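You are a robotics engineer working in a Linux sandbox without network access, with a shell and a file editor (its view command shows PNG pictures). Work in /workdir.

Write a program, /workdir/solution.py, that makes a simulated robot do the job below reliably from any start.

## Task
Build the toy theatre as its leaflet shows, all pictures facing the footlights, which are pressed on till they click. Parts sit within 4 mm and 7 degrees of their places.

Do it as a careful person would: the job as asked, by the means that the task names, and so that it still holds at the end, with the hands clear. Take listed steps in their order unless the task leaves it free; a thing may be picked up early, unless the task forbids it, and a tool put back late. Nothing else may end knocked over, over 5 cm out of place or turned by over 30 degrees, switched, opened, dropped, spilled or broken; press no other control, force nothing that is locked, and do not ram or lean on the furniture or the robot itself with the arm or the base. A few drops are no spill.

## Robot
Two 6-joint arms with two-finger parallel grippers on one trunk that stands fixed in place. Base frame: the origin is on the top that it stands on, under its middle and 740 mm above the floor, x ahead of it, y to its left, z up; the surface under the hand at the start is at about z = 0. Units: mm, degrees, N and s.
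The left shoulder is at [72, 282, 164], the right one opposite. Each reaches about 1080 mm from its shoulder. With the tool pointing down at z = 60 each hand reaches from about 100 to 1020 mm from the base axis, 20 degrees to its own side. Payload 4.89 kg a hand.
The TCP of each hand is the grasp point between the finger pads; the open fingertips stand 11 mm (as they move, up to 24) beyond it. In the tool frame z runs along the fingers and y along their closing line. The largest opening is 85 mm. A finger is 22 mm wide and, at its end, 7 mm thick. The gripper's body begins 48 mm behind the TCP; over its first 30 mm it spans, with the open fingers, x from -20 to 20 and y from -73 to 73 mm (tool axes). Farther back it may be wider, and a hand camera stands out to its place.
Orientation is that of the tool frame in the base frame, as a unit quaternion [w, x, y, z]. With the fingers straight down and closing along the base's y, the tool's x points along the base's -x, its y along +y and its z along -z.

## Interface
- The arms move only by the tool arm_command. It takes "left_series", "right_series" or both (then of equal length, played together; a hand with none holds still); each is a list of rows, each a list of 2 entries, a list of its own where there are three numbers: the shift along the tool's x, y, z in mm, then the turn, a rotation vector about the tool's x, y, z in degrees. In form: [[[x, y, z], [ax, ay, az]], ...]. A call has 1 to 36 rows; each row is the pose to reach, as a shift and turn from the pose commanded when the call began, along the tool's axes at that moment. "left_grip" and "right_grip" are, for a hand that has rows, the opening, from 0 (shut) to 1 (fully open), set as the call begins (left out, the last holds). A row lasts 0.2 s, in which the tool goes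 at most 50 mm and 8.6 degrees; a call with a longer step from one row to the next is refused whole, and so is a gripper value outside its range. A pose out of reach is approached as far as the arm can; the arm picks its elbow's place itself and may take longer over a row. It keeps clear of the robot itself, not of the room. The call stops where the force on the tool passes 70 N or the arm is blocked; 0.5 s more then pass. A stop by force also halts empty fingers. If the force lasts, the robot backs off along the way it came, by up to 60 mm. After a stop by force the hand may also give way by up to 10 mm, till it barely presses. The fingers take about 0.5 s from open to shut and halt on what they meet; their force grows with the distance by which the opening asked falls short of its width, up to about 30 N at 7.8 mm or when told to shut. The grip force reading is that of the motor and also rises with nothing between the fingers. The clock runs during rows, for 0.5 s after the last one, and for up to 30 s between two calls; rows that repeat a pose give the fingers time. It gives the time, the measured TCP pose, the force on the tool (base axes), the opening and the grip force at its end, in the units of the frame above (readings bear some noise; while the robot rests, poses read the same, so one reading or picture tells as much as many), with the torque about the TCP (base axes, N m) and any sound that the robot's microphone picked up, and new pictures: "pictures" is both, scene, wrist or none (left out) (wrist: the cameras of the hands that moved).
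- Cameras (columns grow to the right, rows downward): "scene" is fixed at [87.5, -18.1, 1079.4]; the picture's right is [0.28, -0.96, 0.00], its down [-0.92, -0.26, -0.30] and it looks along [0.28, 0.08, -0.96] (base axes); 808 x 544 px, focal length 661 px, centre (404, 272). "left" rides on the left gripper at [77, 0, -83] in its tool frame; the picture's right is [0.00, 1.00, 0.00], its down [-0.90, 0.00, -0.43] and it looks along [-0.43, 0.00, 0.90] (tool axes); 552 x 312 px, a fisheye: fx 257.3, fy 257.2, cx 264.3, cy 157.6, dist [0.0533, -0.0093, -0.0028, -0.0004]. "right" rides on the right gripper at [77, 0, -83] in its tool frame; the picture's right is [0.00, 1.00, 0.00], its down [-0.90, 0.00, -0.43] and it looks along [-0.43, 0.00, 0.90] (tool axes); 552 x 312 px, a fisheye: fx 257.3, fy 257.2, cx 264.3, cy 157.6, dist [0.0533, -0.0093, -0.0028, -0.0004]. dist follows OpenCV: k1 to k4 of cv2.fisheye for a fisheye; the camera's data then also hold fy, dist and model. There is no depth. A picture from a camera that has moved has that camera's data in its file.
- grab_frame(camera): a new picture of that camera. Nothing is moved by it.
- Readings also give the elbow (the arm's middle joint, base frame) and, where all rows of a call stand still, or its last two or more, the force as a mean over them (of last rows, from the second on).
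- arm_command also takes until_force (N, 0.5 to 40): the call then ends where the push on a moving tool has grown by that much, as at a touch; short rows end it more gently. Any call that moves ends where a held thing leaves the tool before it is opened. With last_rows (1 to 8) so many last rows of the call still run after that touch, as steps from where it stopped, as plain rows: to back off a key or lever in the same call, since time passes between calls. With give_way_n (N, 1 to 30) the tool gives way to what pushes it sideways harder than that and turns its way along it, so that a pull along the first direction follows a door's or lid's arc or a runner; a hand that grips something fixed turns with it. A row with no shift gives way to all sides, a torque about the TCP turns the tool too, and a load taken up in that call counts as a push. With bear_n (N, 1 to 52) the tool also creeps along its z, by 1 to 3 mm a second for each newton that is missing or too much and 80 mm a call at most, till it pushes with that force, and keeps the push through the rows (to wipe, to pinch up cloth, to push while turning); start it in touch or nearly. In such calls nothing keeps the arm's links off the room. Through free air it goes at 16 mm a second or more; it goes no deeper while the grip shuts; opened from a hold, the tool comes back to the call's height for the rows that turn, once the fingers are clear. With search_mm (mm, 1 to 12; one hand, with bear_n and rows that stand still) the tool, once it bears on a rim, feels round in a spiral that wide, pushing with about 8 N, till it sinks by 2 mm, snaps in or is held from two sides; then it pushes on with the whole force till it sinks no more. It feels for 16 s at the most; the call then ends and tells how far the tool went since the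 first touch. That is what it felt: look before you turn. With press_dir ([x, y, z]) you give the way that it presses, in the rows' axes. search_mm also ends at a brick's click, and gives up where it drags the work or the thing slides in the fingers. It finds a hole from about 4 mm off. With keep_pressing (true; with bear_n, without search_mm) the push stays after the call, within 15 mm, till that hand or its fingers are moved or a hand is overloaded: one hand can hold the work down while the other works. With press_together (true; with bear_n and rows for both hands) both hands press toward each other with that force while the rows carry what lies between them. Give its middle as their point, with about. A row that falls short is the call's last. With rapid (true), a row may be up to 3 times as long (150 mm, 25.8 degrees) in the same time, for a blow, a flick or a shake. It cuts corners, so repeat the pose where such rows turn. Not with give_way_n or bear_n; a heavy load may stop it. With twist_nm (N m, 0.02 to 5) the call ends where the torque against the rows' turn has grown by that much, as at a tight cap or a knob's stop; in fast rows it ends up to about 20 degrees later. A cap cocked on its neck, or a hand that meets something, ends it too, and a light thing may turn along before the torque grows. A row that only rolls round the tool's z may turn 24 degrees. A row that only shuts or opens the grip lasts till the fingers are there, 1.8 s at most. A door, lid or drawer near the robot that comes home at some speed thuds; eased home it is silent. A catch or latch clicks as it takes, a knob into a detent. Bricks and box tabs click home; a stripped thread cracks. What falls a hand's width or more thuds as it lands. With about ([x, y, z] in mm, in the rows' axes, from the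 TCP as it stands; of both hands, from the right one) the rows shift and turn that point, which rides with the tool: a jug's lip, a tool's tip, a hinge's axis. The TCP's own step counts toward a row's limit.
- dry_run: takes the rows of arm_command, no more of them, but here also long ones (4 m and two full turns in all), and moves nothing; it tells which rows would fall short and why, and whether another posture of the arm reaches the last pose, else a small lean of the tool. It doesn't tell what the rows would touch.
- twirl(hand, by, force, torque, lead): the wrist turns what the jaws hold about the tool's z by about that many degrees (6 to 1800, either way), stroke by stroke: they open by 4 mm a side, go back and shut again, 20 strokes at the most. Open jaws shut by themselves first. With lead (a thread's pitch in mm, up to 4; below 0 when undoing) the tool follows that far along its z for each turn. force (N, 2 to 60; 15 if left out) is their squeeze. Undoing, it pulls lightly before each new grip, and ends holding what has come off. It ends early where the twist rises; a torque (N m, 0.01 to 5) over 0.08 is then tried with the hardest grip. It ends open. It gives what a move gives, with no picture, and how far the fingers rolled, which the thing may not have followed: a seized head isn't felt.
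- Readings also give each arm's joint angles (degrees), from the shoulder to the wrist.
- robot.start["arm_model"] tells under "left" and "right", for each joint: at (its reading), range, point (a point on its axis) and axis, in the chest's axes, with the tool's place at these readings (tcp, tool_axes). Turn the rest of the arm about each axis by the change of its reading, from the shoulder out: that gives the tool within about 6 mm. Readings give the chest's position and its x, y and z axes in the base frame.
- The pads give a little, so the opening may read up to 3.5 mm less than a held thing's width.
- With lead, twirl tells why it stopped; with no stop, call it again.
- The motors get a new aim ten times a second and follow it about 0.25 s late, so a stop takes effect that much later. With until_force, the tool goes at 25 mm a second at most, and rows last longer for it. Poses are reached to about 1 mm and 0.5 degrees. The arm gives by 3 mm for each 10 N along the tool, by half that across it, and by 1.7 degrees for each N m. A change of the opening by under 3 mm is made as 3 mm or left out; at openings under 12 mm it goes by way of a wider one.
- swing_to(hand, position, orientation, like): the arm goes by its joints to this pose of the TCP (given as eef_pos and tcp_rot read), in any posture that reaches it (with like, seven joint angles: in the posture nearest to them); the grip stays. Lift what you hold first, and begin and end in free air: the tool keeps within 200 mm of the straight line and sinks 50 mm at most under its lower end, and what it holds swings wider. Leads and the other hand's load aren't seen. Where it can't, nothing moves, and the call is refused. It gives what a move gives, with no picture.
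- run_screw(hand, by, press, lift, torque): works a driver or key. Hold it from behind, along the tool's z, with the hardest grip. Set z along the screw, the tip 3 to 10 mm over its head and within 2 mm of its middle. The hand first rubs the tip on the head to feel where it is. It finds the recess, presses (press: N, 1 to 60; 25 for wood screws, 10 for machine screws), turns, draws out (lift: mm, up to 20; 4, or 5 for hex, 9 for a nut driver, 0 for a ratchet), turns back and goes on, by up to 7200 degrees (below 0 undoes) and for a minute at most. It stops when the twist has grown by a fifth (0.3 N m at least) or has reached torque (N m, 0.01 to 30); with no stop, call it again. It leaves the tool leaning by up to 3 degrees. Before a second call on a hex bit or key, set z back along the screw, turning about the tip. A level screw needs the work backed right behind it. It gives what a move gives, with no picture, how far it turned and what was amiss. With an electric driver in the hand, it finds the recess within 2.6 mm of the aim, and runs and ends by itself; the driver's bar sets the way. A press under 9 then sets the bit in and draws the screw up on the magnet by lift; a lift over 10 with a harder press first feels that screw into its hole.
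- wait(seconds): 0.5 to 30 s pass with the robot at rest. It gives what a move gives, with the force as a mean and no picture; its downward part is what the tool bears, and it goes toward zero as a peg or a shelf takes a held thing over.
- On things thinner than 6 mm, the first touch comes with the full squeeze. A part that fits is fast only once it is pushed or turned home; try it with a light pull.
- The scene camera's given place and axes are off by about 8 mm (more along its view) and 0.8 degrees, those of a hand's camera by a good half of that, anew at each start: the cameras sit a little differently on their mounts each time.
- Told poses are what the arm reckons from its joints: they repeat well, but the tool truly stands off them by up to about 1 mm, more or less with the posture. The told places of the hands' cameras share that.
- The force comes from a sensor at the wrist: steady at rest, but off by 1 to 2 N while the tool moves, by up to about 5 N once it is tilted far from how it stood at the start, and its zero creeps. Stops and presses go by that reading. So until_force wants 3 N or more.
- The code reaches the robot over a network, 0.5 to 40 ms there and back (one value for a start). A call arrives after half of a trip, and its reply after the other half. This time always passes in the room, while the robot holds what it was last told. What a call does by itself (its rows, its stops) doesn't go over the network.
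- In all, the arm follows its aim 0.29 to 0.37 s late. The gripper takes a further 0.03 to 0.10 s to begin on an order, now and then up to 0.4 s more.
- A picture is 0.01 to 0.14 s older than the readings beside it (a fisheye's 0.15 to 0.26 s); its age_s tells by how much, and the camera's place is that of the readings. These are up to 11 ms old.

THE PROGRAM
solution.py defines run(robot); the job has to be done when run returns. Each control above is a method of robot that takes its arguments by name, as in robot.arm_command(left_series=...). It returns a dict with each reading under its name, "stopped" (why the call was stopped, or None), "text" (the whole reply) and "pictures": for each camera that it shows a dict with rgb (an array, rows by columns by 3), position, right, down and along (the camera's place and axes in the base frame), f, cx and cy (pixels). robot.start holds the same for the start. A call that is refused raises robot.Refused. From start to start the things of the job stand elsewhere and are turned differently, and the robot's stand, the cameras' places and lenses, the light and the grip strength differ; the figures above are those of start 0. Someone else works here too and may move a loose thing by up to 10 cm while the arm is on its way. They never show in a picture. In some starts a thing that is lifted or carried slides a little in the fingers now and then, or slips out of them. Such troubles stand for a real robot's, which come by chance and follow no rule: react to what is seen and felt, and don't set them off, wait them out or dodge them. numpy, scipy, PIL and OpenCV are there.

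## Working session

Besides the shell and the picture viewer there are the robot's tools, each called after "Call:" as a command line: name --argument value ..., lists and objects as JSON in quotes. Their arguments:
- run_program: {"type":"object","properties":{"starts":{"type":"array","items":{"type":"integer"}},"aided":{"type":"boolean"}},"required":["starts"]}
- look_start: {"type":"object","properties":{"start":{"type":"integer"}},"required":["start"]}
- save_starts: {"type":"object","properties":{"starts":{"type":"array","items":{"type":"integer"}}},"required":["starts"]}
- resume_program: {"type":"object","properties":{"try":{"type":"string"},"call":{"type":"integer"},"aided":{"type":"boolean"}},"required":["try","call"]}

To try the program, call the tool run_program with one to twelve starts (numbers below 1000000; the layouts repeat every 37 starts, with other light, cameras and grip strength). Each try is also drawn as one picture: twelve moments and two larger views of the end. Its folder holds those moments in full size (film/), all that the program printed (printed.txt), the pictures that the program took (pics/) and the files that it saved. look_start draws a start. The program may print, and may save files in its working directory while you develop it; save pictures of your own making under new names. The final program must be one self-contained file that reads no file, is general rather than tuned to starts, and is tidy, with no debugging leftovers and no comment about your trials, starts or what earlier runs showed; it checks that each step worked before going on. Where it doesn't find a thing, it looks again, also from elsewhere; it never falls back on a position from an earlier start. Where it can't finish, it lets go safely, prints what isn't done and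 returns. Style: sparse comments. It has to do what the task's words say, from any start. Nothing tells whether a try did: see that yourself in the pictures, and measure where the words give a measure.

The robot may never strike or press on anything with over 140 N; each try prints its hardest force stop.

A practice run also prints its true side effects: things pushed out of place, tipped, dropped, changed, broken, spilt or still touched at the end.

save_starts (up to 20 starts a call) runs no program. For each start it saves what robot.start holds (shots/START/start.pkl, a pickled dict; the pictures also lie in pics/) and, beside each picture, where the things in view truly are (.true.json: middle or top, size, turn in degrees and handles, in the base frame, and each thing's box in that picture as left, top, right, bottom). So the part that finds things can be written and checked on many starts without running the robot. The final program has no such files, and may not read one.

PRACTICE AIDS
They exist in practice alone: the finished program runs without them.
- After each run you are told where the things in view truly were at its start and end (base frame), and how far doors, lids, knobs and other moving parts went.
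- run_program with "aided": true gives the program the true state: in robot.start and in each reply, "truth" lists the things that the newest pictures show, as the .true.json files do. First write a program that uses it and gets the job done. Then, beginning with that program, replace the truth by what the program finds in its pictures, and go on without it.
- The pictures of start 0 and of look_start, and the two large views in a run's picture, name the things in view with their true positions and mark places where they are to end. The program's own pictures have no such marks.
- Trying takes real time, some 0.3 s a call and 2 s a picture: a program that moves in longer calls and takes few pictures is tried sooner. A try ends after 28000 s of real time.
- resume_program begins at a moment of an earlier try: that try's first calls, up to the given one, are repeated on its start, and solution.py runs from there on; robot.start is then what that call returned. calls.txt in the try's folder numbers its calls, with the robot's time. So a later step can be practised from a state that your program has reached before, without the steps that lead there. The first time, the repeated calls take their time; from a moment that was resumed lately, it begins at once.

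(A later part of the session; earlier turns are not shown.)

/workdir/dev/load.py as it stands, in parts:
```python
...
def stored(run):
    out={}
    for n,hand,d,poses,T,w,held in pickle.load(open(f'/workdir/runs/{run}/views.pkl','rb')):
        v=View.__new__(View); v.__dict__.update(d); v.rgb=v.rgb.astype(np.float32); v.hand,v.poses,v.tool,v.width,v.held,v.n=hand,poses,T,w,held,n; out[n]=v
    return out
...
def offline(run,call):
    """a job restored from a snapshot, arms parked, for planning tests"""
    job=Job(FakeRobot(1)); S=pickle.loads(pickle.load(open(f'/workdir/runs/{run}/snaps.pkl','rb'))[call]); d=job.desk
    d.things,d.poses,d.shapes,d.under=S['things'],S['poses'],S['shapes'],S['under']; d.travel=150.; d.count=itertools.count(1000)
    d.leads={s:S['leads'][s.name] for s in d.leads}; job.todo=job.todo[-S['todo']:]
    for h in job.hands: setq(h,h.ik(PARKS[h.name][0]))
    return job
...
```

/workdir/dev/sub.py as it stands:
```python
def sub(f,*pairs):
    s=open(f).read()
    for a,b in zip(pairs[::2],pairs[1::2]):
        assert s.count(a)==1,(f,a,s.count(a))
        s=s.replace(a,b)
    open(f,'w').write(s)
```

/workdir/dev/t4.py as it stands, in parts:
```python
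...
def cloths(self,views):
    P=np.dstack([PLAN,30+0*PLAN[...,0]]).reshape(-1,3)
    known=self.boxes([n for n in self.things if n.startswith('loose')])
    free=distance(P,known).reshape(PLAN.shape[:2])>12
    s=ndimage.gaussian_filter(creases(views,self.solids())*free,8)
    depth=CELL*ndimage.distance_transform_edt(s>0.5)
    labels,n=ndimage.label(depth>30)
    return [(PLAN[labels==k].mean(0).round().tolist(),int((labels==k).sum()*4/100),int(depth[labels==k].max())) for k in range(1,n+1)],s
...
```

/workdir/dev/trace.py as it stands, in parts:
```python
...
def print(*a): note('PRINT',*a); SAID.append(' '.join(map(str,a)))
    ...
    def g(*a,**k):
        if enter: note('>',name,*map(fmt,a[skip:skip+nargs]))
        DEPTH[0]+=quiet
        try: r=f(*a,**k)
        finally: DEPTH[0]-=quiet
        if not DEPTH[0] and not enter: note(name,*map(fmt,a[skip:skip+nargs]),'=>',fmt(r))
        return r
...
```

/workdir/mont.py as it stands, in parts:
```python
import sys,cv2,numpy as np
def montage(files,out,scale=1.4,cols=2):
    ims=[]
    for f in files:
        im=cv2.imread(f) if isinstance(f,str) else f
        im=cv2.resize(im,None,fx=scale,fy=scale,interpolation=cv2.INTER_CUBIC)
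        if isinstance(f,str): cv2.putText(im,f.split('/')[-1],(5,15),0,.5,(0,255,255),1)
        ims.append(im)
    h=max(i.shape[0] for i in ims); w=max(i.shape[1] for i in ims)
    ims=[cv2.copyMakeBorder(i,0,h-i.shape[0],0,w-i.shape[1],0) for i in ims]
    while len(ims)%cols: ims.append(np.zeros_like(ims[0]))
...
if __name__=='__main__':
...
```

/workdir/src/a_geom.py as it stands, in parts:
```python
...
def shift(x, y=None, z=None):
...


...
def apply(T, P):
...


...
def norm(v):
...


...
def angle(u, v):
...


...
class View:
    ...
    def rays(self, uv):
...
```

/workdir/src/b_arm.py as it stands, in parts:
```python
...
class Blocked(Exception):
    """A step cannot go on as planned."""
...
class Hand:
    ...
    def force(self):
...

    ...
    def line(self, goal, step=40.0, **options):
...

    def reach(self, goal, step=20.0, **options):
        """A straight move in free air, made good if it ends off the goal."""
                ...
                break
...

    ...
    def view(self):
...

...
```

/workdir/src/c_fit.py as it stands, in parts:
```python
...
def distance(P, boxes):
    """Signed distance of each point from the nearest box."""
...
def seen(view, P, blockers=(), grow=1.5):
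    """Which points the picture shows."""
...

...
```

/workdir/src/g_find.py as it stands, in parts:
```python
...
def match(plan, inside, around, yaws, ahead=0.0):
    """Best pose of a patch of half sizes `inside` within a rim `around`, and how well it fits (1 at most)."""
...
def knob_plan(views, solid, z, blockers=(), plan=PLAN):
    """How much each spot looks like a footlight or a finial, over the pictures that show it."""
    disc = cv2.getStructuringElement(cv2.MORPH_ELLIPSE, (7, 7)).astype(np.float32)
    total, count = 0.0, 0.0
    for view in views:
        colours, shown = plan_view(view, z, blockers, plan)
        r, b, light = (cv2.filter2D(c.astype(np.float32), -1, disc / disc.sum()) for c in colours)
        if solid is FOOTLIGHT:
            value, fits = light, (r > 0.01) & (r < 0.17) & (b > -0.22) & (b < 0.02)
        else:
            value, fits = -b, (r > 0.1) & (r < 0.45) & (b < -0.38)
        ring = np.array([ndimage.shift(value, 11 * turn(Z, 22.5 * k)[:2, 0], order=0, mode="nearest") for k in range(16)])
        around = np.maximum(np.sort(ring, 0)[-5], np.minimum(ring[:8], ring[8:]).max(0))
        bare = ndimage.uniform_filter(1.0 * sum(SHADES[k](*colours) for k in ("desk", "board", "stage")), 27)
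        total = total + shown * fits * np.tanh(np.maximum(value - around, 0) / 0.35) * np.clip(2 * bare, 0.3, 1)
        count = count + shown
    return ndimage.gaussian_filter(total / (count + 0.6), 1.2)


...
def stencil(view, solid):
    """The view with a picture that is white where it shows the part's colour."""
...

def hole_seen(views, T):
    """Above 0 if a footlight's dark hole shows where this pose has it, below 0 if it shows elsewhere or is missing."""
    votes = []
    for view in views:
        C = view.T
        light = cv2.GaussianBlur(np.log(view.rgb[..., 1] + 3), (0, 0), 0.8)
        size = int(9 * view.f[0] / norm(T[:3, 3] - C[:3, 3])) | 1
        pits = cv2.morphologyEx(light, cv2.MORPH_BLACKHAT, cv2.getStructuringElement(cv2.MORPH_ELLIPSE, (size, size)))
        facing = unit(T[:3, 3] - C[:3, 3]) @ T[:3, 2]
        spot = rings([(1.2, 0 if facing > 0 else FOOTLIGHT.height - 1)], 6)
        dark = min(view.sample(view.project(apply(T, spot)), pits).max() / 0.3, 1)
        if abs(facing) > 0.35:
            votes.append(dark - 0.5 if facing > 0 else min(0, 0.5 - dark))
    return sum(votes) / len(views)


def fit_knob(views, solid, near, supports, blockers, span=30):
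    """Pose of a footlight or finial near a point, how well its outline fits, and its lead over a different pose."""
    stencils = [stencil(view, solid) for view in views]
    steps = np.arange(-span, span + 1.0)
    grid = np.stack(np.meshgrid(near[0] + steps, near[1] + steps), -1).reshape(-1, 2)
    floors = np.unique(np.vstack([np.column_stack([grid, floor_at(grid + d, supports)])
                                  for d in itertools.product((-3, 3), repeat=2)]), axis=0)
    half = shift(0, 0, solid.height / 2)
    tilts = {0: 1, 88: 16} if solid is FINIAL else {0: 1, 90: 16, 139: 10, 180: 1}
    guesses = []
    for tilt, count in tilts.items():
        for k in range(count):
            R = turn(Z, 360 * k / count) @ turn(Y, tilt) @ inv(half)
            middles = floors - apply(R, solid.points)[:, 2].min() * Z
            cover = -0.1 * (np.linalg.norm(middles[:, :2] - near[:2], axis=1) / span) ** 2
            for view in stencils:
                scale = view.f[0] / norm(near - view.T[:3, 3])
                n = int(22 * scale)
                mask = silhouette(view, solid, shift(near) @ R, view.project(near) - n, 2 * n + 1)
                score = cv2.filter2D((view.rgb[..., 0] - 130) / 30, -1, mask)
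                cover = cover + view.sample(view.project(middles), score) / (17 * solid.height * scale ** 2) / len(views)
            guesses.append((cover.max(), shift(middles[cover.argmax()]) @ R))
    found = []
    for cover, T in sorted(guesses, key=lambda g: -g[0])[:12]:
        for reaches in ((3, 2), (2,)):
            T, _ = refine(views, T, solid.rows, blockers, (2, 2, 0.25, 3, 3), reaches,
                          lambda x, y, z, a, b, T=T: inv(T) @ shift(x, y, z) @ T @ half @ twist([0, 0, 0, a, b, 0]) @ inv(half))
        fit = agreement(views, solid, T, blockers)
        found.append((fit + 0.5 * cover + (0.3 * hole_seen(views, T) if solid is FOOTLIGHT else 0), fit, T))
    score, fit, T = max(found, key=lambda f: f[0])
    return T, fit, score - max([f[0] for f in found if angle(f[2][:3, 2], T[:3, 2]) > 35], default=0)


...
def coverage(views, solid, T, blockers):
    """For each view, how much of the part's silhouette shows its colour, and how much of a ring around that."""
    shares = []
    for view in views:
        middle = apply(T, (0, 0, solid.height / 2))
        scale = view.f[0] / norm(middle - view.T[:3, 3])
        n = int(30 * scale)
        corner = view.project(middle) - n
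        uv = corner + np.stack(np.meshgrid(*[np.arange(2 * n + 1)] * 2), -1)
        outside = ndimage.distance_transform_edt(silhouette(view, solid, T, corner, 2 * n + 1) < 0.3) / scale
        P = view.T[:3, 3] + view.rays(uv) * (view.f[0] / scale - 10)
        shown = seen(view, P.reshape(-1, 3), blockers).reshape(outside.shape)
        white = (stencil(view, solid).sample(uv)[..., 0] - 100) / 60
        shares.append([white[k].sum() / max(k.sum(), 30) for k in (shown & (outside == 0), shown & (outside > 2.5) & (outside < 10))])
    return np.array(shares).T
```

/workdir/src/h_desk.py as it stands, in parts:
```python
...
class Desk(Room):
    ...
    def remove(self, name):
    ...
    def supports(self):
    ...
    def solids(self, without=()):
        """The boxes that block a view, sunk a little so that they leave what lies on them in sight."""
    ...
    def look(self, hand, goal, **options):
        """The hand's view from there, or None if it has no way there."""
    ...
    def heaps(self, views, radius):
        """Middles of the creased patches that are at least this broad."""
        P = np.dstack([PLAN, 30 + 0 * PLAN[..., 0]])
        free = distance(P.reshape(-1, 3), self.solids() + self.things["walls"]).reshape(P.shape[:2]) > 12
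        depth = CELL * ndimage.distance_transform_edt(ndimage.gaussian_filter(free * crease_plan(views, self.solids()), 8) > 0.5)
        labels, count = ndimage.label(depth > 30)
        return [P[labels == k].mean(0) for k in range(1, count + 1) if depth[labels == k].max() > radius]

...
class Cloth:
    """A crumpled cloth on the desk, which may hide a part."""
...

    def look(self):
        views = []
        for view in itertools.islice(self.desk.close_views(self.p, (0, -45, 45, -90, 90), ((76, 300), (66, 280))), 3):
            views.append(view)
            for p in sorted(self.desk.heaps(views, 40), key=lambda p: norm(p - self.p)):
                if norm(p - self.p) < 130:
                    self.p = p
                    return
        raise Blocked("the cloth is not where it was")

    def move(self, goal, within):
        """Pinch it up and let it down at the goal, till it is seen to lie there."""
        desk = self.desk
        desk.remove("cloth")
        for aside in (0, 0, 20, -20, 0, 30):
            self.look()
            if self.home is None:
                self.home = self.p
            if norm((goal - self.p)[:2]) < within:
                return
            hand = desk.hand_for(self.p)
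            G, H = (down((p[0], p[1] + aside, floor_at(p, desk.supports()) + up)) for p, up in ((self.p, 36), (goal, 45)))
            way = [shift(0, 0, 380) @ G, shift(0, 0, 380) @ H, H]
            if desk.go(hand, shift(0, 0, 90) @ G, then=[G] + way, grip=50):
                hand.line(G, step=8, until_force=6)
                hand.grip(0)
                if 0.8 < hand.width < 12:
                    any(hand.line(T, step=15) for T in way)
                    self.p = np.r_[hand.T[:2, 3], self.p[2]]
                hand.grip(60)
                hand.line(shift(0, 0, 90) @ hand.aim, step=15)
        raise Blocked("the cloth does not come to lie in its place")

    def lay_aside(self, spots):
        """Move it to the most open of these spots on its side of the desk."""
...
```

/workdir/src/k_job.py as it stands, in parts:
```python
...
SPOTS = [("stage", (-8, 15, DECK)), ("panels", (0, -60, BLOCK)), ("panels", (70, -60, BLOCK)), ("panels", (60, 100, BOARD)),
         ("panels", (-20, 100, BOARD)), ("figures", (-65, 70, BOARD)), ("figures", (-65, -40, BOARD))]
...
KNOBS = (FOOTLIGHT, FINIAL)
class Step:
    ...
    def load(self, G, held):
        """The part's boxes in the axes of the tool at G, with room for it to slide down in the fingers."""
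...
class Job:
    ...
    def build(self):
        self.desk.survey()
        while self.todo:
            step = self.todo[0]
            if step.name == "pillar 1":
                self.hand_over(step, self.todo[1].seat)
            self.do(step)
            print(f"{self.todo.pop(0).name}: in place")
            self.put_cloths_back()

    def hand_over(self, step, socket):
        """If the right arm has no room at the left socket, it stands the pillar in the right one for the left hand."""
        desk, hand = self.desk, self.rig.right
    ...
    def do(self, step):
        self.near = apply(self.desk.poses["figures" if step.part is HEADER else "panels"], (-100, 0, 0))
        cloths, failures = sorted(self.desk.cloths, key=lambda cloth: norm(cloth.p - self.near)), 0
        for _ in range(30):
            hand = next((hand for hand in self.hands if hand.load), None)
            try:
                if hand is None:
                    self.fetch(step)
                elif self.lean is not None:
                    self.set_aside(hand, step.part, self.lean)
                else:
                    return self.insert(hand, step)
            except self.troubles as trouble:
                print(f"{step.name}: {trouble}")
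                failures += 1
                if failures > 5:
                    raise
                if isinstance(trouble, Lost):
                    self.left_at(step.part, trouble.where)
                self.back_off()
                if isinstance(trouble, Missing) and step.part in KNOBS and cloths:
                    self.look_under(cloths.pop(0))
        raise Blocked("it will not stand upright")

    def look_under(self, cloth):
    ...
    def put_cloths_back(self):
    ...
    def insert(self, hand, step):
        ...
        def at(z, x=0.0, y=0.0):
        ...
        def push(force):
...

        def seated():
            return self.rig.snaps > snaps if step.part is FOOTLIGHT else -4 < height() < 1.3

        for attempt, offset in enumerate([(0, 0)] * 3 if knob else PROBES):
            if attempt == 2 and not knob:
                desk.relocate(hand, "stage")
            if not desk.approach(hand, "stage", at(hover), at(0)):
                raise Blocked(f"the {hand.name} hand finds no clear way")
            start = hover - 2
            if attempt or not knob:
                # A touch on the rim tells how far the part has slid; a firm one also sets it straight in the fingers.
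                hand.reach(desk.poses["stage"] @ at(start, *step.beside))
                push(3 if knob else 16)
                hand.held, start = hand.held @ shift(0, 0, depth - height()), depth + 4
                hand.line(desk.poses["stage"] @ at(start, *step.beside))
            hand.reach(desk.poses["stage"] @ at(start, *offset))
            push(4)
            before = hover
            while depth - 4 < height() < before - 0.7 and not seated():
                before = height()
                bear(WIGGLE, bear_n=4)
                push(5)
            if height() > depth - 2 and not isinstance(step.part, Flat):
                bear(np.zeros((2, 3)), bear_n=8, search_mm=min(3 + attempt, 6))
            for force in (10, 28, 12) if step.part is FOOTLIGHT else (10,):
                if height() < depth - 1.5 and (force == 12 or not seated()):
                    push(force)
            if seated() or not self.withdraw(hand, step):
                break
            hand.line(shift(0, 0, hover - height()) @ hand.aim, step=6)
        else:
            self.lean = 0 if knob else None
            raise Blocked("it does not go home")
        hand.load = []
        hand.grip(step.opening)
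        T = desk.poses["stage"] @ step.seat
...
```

View /workdir/tmp/a.png

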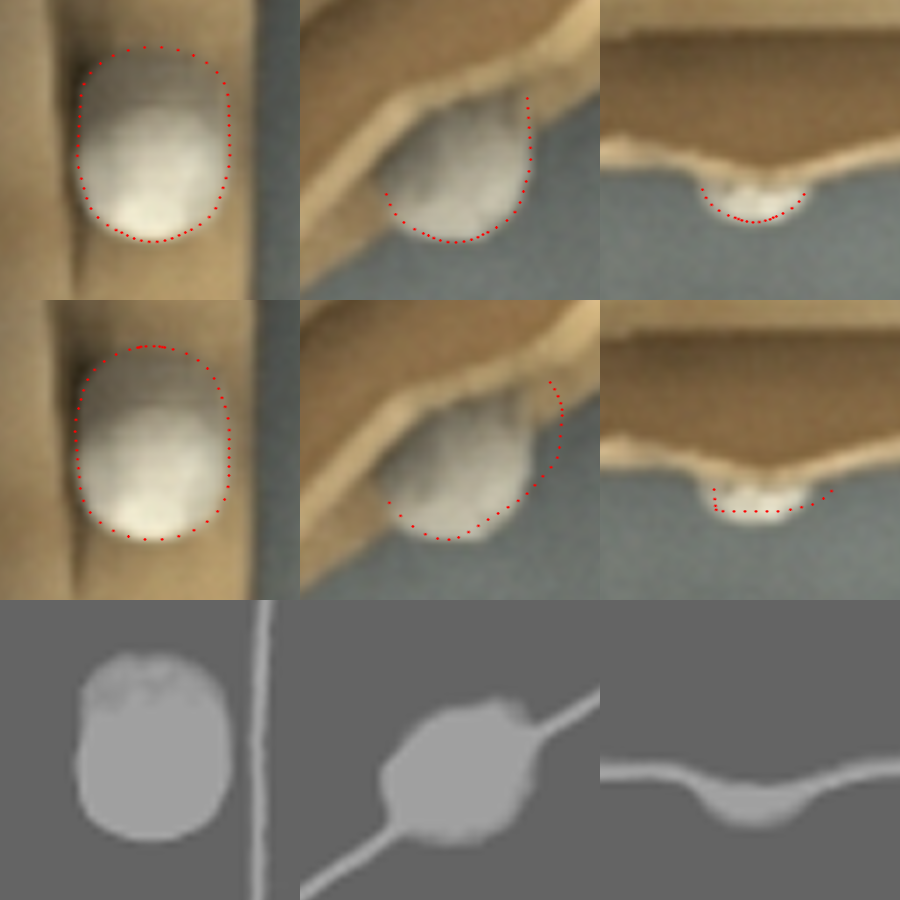

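```bash
cd /workdir; sed -n 1,136p src/c_fit.py | grep -n "def \|class " ; sed -n '/^def seen/,/^def /p;/^def hidden/,/^def /p' src/*.py; head -30 dev/x15.py; grep -l fit_knob dev/*.py
```

```text
5:def box(lo, hi, T=None):
12:def moved(T, boxes):
16:def hidden(origin, P, boxes, grow=0.0):
29:def distance(P, boxes):
38:def tip_z(width):
43:def gripper_boxes(width, camera=True):
57:def edges(corners, spacing=2.5, closed=True, margin=1.2, sign=0):
70:def carried(T, rows):
74:def rectangle(x, y, dx, dy, z):
78:def in_picture(view, uv, border=3):
83:def seen(view, P, blockers=(), grow=1.5):
89:def trace(view, camera, T, rows, reach):
112:def fit_edges(scene, sigma, reaches=(8, 4, 2.5, 2), x=None):
126:        def misses(x):
def hidden(origin, P, boxes, grow=0.0):
    """Which points have one of the boxes between them and the origin."""
    out = np.zeros(len(P), bool)
    for B, half in boxes:
        o = (origin - B[:3, 3]) @ B[:3, :3]
        d = (P - origin) @ B[:3, :3]
        d[np.abs(d) < 1e-9] = 1e-9
        a, b = (-half - grow - o) / d, (half + grow - o) / d
        near, far = np.minimum(a, b).max(1), np.maximum(a, b).min(1)
        out |= (near < far) & (near > 0) & (near < 1)
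    return out


def distance(P, boxes):
def seen(view, P, blockers=(), grow=1.5):
    """Which points the picture shows."""
    origin = view.T[:3, 3]
    return in_picture(view, view.project(P)) & ~hidden(origin, P, view.blockers, 2.5) & ~hidden(origin, P, blockers, grow)


def trace(view, camera, T, rows, reach):
exec(open('/workdir/dev/load.py').read())
import re,multiprocessing as mp,collections
def one(d):
    run=d.split('/')[-1]; out=[]; V=stored(run); n=0
    for l in open(d+'/calls.log'):
        m=re.match(r'(\d+) t',l)
        if m: n=int(m[1])
        if l.startswith('# SNAP'): snap=int(l.split()[-1]); name=l[7:].split(' at ')[0]
        if l.startswith('# confirm'):
            job=offline(run,snap); dk=job.desk; v=V[n]; step=job.todo[0]; dk.remove(name)
            if step.name=='pillar 1' and 'pillar 1' in v.poses: continue
            dk.put('stage',v.poses['stage']); dk.put(name,v.poses['stage']@step.seat,step.part.boxes,'stage')
            rows=dk.marks(v,'stage'); T,_=refine([v],dk.poses['stage'],rows,reaches=(5,3,2,2)); b=bears_out(v,T,rows); mv=norm((T-dk.poses['stage'])[:2,3]); dk.put('stage',T)
            S=dk.poses[name]; F,share=refine([v],S,step.part.rows,dk.solids([name]),(1,1,.5,1,1,.5),(4,2.5,2),lambda *x:twist(x))
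            out.append((step.part.name,run[9:],b,mv,share,np.abs(apply(F,skin(step.part.boxes,500))-apply(S,skin(step.part.boxes,500))).max()))
    return out
if __name__=='__main__':
    with mp.Pool(2) as p: R=sum(p.map(one,sorted(glob.glob('/workdir/runs/018_start*'))),[])
    for k in dict.fromkeys(r[0] for r in R):
        A=np.array([r[2:] for r in R if r[0]==k]); print(k,'bear min %.2f move max %.1f'%(A[:,0].min(),A[:,1].max()),'share',np.sort(A[:,2])[:5].round(2),'off',np.sort(A[:,3])[-3:].round(1))
    print([(r[1],*np.round(r[2:],2).tolist()) for r in R if r[0]=='header'])
dev/f3.py
dev/f4.py
dev/sum.py
dev/t5.py
dev/trace.py
dev/x12.py
dev/x14.py
```

```bash
cd /workdir; cp src/g_find.py tmp/g_old.py; cat > tmp/e.py <<'E'
exec(open('dev/sub.py').read())
sub('src/g_find.py','''    stencils = [stencil(view, solid) for view in views]
    steps''','''    stencils = [((stencil(view, solid).rgb[..., 0] - 130) / 30 * unblocked(view, near, blockers)).astype(np.float32) for view in views]
    steps''',
'''            for view in stencils:
''','''            for view, white in zip(views, stencils):
''',
'''                score = cv2.filter2D((view.rgb[..., 0] - 130) / 30, -1, mask)
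''','''                score = cv2.filter2D(white, -1, mask)
''',
'''            guesses.append((cover.max(), shift(middles[cover.argmax()]) @ R))
    found = []
    for cover, T in sorted(guesses, key=lambda g: -g[0])[:12]:
''','''            guesses.append((cover.max(), shift(middles[cover.argmax()]) @ R))
    found = []
    for cover, T in guesses[:1] + sorted(guesses[1:], key=lambda g: -g[0])[:11]:
''',
'''def hole_seen(''','''def unblocked(view, p, blockers):
    """A picture that is 1 where nothing known hides what is about as far away as this point."""
    height, width = view.rgb.shape[:2]
    uv = np.stack(np.meshgrid(np.arange(0.5, width, 2), np.arange(0.5, height, 2)), -1)
    P = view.T[:3, 3] + view.rays(uv) * (norm(p - view.T[:3, 3]) - 10)
    return cv2.resize(1.0 * seen(view, P.reshape(-1, 3), blockers).reshape(uv.shape[:2]), (width, height))


def hole_seen(''',
'''        P = view.T[:3, 3] + view.rays(uv) * (view.f[0] / scale - 10)
        shown = seen(view, P.reshape(-1, 3), blockers).reshape(outside.shape)
''','''        P = view.T[:3, 3] + view.rays(uv) * (view.f[0] / scale - 10)
        shown = seen(view, P.reshape(-1, 3), blockers).reshape(outside.shape)
''')
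E
python tmp/e.py
cat > dev/k1.py <<'E'
exec(open('/workdir/dev/load.py').read())
import re,multiprocessing as mp,time
new=fit_knob
exec(open('/workdir/tmp/g_old.py').read()); old=fit_knob
def one(d):
    run=d.split('/')[-1]; out=[]; V=stored(run); n=0; snap=None
    L=open(d+'/calls.log').read().split('\n')
    for i,l in enumerate(L):
        m=re.match(r'(\d+) t',l)
        if m: n=int(m[1])
        if l.startswith('# SNAP'): snap=int(l.split()[-1])
        m=re.match(r'# fit_knob (\d)v (\w+) \[([^]]*)\]',l)
        if m and snap is not None:
            k=int(m[1]); s=FOOTLIGHT if m[2]=='footlight' else FINIAL; near=np.array(m[3].split(),float)
            views=[V[j] for j in sorted(V) if j<=n][-k:]
            job=offline(run,snap); dk=job.desk
            for nm in BASES: dk.put(nm,views[-1].poses[nm])
            r=[]
            for f in (old,new):
                t=time.process_time(); T,fit,lead=f(views,s,near,dk.supports(),dk.solids()); r.append((T,fit,lead,time.process_time()-t))
            out.append((run,n,k,s.name,angle(r[0][0][:3,2],r[1][0][:3,2]),norm((r[0][0]-r[1][0])[:3,3]),angle(r[0][0][:3,2],Z),angle(r[1][0][:3,2],Z),*r[0][1:],*r[1][1:]))
    return out
if __name__=='__main__':
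    with mp.Pool(4) as p: R=sum(p.map(one,sorted(sum((glob.glob(f'/workdir/runs/{a}_start*') for a in sys.argv[1:]),[]))),[])
    print(len(R),np.mean([r[10] for r in R]),np.mean([r[13] for r in R]))
    for r in R:
        if (r[4]>15 or r[5]>2 or abs(r[9]-r[12])>0.1) and max(r[8],r[11])>0.42: print(*r[:4],np.round(r[4:8]).tolist(),np.round([r[8],r[9],r[11],r[12]],2).tolist())
E
nproc; time OMP_NUM_THREADS=1 python dev/k1.py 025 020
```

```text
2
190 0.7141343352631576 1.3645946216578941
020_start14 323 2 finial [18.0, 8.0, 92.0, 86.0] [0.41, 0.01, 0.48, 0.06]
020_start14 358 2 finial [83.0, 52.0, 1.0, 83.0] [0.15, 0.0, 0.46, 0.1]
020_start14 366 2 finial [50.0, 16.0, 86.0, 86.0] [0.41, 0.04, 0.49, 0.13]
020_start14 414 2 finial [71.0, 21.0, 89.0, 89.0] [0.39, 0.0, 0.45, 0.09]
020_start14 424 2 finial [5.0, 5.0, 87.0, 89.0] [0.34, 0.02, 0.44, 0.05]
020_start22 26 2 footlight [94.0, 10.0, 94.0, 1.0] [0.62, 0.1, 0.76, 0.13]
020_start22 27 3 footlight [93.0, 10.0, 93.0, 1.0] [0.48, 0.05, 0.78, 0.29]
020_start3 55 2 footlight [89.0, 9.0, 86.0, 4.0] [0.48, 0.07, 0.78, 0.35]
025_start17 373 2 finial [40.0, 17.0, 92.0, 88.0] [0.41, 0.0, 0.44, 0.03]
025_start17 386 2 finial [0.0, 5.0, 2.0, 2.0] [0.39, 0.05, 0.51, 0.17]
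025_start17 401 2 finial [68.0, 12.0, 89.0, 90.0] [0.51, 0.02, 0.45, 0.01]
025_start17 404 2 finial [82.0, 55.0, 3.0, 82.0] [0.23, 0.08, 0.45, 0.06]
025_start25 74 2 footlight [136.0, 16.0, 138.0, 3.0] [0.57, 0.04, 0.73, 0.11]
025_start25 76 3 footlight [91.0, 11.0, 91.0, 0.0] [0.46, 0.07, 0.8, 0.27]
025_start25 77 4 footlight [93.0, 10.0, 91.0, 2.0] [0.48, 0.02, 0.78, 0.25]
025_start28 57 2 footlight [91.0, 11.0, 90.0, 2.0] [0.51, 0.05, 0.79, 0.34]
025_start28 69 2 footlight [91.0, 9.0, 90.0, 1.0] [0.45, 0.04, 0.76, 0.29]
025_start28 81 2 footlight [93.0, 9.0, 91.0, 2.0] [0.46, 0.1, 0.76, 0.28]
025_start28 104 2 footlight [91.0, 9.0, 91.0, 1.0] [0.42, 0.02, 0.76, 0.32]
025_start28 127 2 footlight [88.0, 9.0, 89.0, 1.0] [0.42, 0.01, 0.77, 0.34]
025_start28 139 2 footlight [89.0, 10.0, 89.0, 1.0] [0.41, 0.03, 0.75, 0.34]
025_start28 140 3 footlight [0.0, 0.0, 2.0, 2.0] [0.77, 0.44, 0.77, 0.3]
025_start28 153 2 footlight [91.0, 9.0, 89.0, 2.0] [0.48, 0.12, 0.81, 0.31]
025_start29 56 2 footlight [86.0, 9.0, 88.0, 2.0] [0.68, 0.03, 0.87, 0.19]
025_start29 57 3 footlight [86.0, 9.0, 88.0, 2.0] [0.64, 0.02, 0.88, 0.24]
025_start29 60 2 footlight [91.0, 11.0, 89.0, 2.0] [0.64, 0.12, 0.84, 0.21]
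025_start29 61 3 footlight [93.0, 11.0, 90.0, 3.0] [0.59, 0.0, 0.86, 0.27]
025_start29 64 2 footlight [137.0, 16.0, 139.0, 2.0] [0.64, 0.04, 0.85, 0.15]
025_start29 65 3 footlight [93.0, 10.0, 93.0, 0.0] [0.66, 0.0, 0.87, 0.19]
025_start29 68 2 footlight [88.0, 9.0, 90.0, 2.0] [0.61, 0.02, 0.85, 0.17]
025_start29 69 3 footlight [92.0, 11.0, 89.0, 3.0] [0.62, 0.1, 0.85, 0.26]
025_start29 72 2 footlight [88.0, 9.0, 91.0, 5.0] [0.64, 0.02, 0.76, 0.11]
025_start29 73 3 footlight [89.0, 9.0, 92.0, 4.0] [0.61, 0.13, 0.82, 0.2]
025_start29 76 2 footlight [88.0, 11.0, 89.0, 1.0] [0.61, 0.06, 0.81, 0.17]
025_start29 77 3 footlight [132.0, 15.0, 132.0, 1.0] [0.61, 0.05, 0.83, 0.23]
real	3m31.797s
user	6m36.072s
sys	0m3.140s
```

```bash
cd /workdir; cat > tmp/e.py <<'E'
exec(open('dev/sub.py').read())
sub('src/g_find.py','''def unblocked(view, p, blockers):
    """A picture that is 1 where nothing known hides what is about as far away as this point."""
    height, width = view.rgb.shape[:2]
    uv = np.stack(np.meshgrid(np.arange(0.5, width, 2), np.arange(0.5, height, 2)), -1)
    P = view.T[:3, 3] + view.rays(uv) * (norm(p - view.T[:3, 3]) - 10)
    return cv2.resize(1.0 * seen(view, P.reshape(-1, 3), blockers).reshape(uv.shape[:2]), (width, height))
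''','''def unblocked(view, uv, p, blockers):
    """At which of these pixels nothing known would hide a part that is as far away as this point."""
    P = view.T[:3, 3] + view.rays(uv) * (norm(p - view.T[:3, 3]) - 10)
    return seen(view, P.reshape(-1, 3), blockers).reshape(uv.shape[:2])
''',
'''    stencils = [((stencil(view, solid).rgb[..., 0] - 130) / 30 * unblocked(view, near, blockers)).astype(np.float32) for view in views]
''','''    height, width = views[0].rgb.shape[:2]
    uv = np.stack(np.meshgrid(np.arange(1.0, width, 3), np.arange(1.0, height, 3)), -1)
    stencils = [(stencil(view, solid).rgb[..., 0] - 130) / 30 * cv2.resize(np.float32(unblocked(view, uv, near, blockers)), (width, height))
                for view in views]
''',
'''    for tilt, count in tilts.items():
        for k in range(count):
''','''    for tilt, count in tilts.items():
        turned = []
        for k in range(count):
''',
'''            guesses.append((cover.max(), shift(middles[cover.argmax()]) @ R))
    found = []
    for cover, T in guesses[:1] + sorted(guesses[1:], key=lambda g: -g[0])[:11]:
''','''            turned.append((cover.max(), shift(middles[cover.argmax()]) @ R))
        guesses += sorted(turned, key=lambda guess: -guess[0])[:count // 2 + 1]
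    found = []
    for cover, T in guesses:
''',
'''        P = view.T[:3, 3] + view.rays(uv) * (view.f[0] / scale - 10)
        shown = seen(view, P.reshape(-1, 3), blockers).reshape(outside.shape)
''','''        shown = unblocked(view, uv, middle, blockers)
''')
sub('src/h_desk.py','''        free = distance(P.reshape(-1, 3), self.solids() + self.things["walls"]).reshape(P.shape[:2]) > 12
''','''        free = distance(P.reshape(-1, 3), self.solids() + self.things["walls"] + self.things["stage"]).reshape(P.shape[:2]) > 12
''',
'''    def look(self):
        views = []
''','''    def look(self):
        """Note where it lies now; False if it does not show."""
        views = []
''',
'''                    self.p = p
                    return
        raise Blocked("the cloth is not where it was")
''','''                    self.p = p
                    return True
        return False
''',
'''            self.look()
            if self.home''','''            if not self.look():
                raise Blocked("the cloth is not where it was")
            if self.home''')
sub('src/k_job.py','''        cloths, failures = sorted(self.desk.cloths, key=lambda cloth: norm(cloth.p - self.near)), 0
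''','''        cloths, failures = filter(Cloth.look, sorted(self.desk.cloths, key=lambda cloth: norm(cloth.p - self.near))), 0
''',
'''                if isinstance(trouble, Missing) and step.part in KNOBS and cloths:
                    self.look_under(cloths.pop(0))
''','''                if isinstance(trouble, Missing) and step.part in KNOBS:
                    self.look_under(next(cloths, None))
''',
'''        self.put_cloths_back()
        self.near = cloth.p
        cloth.lay_aside([apply(self.desk.poses[base], spot) for base, spot in SPOTS if spot[2] == BOARD])
''','''        if cloth:
            self.put_cloths_back()
            self.near = cloth.p
            cloth.lay_aside([apply(self.desk.poses[base], spot) for base, spot in SPOTS if spot[2] == BOARD])
''',
'''        def seated():
            return self.rig.snaps > snaps if step.part is FOOTLIGHT else -4 < height() < 1.3
''','''        def seated(within=1.3):
            return self.rig.snaps > snaps if step.part is FOOTLIGHT else -4 < height() < within
''',
'''                hand.reach(desk.poses["stage"] @ at(start, *step.beside))
                push(3 if knob else 16)
                hand.held, start = hand.held @ shift(0, 0, depth - height()), depth + 4
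                hand.line(desk.poses["stage"] @ at(start, *step.beside))
''','''                beside = np.multiply(step.beside, (-1) ** attempt)
                hand.reach(desk.poses["stage"] @ at(start, *beside))
                touched = hand.line(desk.poses["stage"] @ at(depth - 5, *beside), step=2, until_force=3 if knob else 16)
                if touched or hand.force[2] > hand.unloaded[2] + 4:
                    hand.held = hand.held @ shift(0, 0, depth - height())
                start = depth + (20 if step.part is HEADER else 4)
                hand.line(desk.poses["stage"] @ at(start, *beside))
''',
'''            if seated() or not self.withdraw''','''            if seated(2.6) or not self.withdraw''')
E
python tmp/e.py; cat dev/trace.py; cat dev/build.sh
```

```text
# dev wrapper: logs what the job does into calls.log, keeps views + state snapshots
exec(open('/workdir/dev/load.py').read())
import builtins,traceback,time
LOG=[None]; STORE=[]; JOB=[None]
def note(*a): LOG[0].f.write('# '+' '.join(map(str,a))+'\n'); LOG[0].f.flush()
def print(*a): note('PRINT',*a); SAID.append(' '.join(map(str,a)))
SAID=[]
def fmt(x):
    if isinstance(x,np.ndarray) and x.shape==(4,4): return f"T({x[0,3]:.1f},{x[1,3]:.1f},{x[2,3]:.1f}|y{yaw_of(x):.1f} t{angle(x[:3,2],Z):.0f})"
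    if isinstance(x,np.ndarray): return str(x.round(2)) if x.size<8 else 'arr'
    if isinstance(x,(float,np.floating)): return f'{x:.2f}'
    if isinstance(x,(tuple,list)): return '['+' '.join(map(fmt,x))+']' if not(len(x) and isinstance(x[0],View)) and len(x)<7 else f'{len(x)}v'
    if hasattr(x,'name'): return x.name
    if isinstance(x,(str,int,bool,type(None))): return str(x)
    return '.'
DEPTH=[0]
def spy(owner,name,nargs=2,quiet=False,enter=False):
    f=owner[name] if isinstance(owner,dict) else getattr(owner,name); skip=0 if isinstance(owner,dict) else 1
    def g(*a,**k):
        if enter: note('>',name,*map(fmt,a[skip:skip+nargs]))
        DEPTH[0]+=quiet
        try: r=f(*a,**k)
        finally: DEPTH[0]-=quiet
        if not DEPTH[0] and not enter: note(name,*map(fmt,a[skip:skip+nargs]),'=>',fmt(r))
        return r
    owner.__setitem__(name,g) if isinstance(owner,dict) else setattr(owner,name,g)
G_=globals()
spy(G_,'refine',2); spy(G_,'settle',2,True); spy(G_,'fit_knob',3,True); spy(G_,'agreement',2); spy(G_,'calibrate',1); spy(G_,'painted_side',1); spy(G_,'match',0)
spy(Desk,'heaps',2); spy(Cloth,'move',2,enter=True); spy(Desk,'fit_header',2,True); spy(Desk,'find',1); spy(Desk,'confirm',2); spy(Desk,'refit',2,True); spy(G_,'coverage',2); spy(Desk,'relocate',2,enter=True); spy(Desk,'park',0,enter=False) if 0 else None
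for n_,k_ in(('take',4),('insert',2),('set_aside',3),('back_off',0)): spy(Job,n_,k_,enter=True)
_notice=Desk.notice
def notice(self,views,*a):
    _notice(self,views,*a); note('leads',*[s.name[:2]+':'+','.join(f"({T[0,3]:.0f},{T[1,3]:.0f}){k:.2f}" for k,T,n in L[:7]) for s,L in self.leads.items()])
Desk.notice=notice
_go=Room.go
def go_(self,hand,goal,*a,**k):
    r=_go(self,hand,goal,*a,**k)
    if not r: note('NOWAY',hand.name,fmt(goal))
    return r
Room.go=go_
_view=Hand.view
def view_(self):
    v=_view(self)
    if not STORE or STORE[-1][0]!=LOG[0].n:
        w=copy.copy(v); w.rgb=v.rgb.astype(np.uint8); STORE.append((LOG[0].n,self.name,w.__dict__,dict(JOB[0].desk.poses),self.T,self.width,self.held.copy()))
    return v
Hand.view=view_
_line=Hand.play
def play_(self,poses,*a,**k):
    r=_line(self,poses,*a,**k); j=JOB[0]
    if self.load and ('until_force' in k or 'bear_n' in k) and j.todo and 'stage' in j.desk.poses:
        note('   err',untwist(inv(j.desk.poses['stage']@j.todo[0].seat)@self.T@self.held).round(1).tolist())
    return r
Hand.play=play_
SNAP={}
def snapshot(job):
    d=job.desk; sol=lambda s:s.name
    SNAP[LOG[0].n]=pickle.dumps(dict(things=d.things,poses=d.poses,shapes=d.shapes,under=d.under,leads={s.name:v for s,v in d.leads.items()},todo=len(job.todo),cloths=[c.p for c in d.cloths],
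        hands={h.name:(h.mount,h.cast,h.aim,h.load,h.held) for h in job.hands}))
    note('SNAP',job.todo[0].name,'at call',LOG[0].n)
def restore(job,path,call):
    S=pickle.loads(pickle.load(open(path+'/snaps.pkl','rb'))[call]); d=job.desk
    d.things,d.poses,d.shapes,d.under=S['things'],S['poses'],S['shapes'],S['under']; d.travel=150.; d.count=itertools.count(1000)
    d.leads={s:S['leads'][s.name] for s in d.leads}; job.todo=job.todo[-S['todo']:]
    for h in job.hands: h.mount[:],h.cast[:],h.aim,h.load,h.held=S['hands'][h.name]; h.unloaded=h.force
    d.survey=lambda:None; d.cloths=[Cloth(d,p) for p in S.get('cloths',[np.array([648.,399,30])])]
_do=Job.do
def do_(self,step):
    snapshot(self); pickle.dump(SNAP,open('snaps.pkl','wb')); return _do(self,step)
Job.do=do_
_init=Job.__init__
SETUP=[lambda job:None]
def init_(self,robot): _init(self,robot); JOB[0]=self; SETUP[0](self)
Job.__init__=init_
_run=run
def run(robot):
    LOG[0]=Spy(robot)
    try: _run(LOG[0])
    except Exception: note(traceback.format_exc()); SAID.append(traceback.format_exc()[-100:])
    finally:
        pickle.dump(STORE,open('views.pkl','wb'))
        builtins.print(' | '.join(s for s in SAID if not s.endswith('in place'))[-160:])
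#!/bin/bash
# dev/build.sh final|dev
cd /workdir
if [ "$1" = final ]; then cat src/[a-y]_*.py > solution.py; python -m py_compile solution.py && wc -l solution.py
else echo "exec(open('/workdir/dev/trace.py').read())" > solution.py; fi
```

```bash
cd /workdir; cat > tmp/t.py <<'E'
exec(open('/workdir/dev/load.py').read())
for s in (10,17,28,29):
    run=f'025_start{s}'; V=stored(run); snaps=pickle.load(open(f'runs/{run}/snaps.pkl','rb')); job=offline(run,min(snaps)); d=job.desk
    views=[V[k] for k in sorted(V)[:7]]
    for n in [n for n in d.things if n.startswith('loose')]: d.remove(n)
    print(s,d.heaps(views,47),d.poses['stage'][:2,3])
run='025_start29'; V=stored(run); job=offline(run,53); d=job.desk
T2,fit,lead=fit_knob([V[55],V[56]],FOOTLIGHT,np.array([214,408,17.5]),d.supports(),d.solids()); print(angle(T2[:3,2],Z),fit,lead,coverage([V[55],V[56]],FOOTLIGHT,T2,d.solids()))
E
python tmp/t.py; dev/build.sh dev
```

```text
10 [array([650.76398714, 399.69389068,  30.        ])] [357.76647589  34.00723305]
17 [array([643.77179963, 397.61595547,  30.        ])] [361.04106791  35.45323764]
28 [array([545.75 , 350.716,  30.   ])] [242.67895523 -13.04395428]
29 [array([597.07279029, 481.62218371,  30.        ])] [291.61473011 134.81208319]
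2.418726681273428 0.8699207956918698 0.1903953979884665 [[0.86673441 0.94218904]
 [0.0661776  0.06495528]]
```

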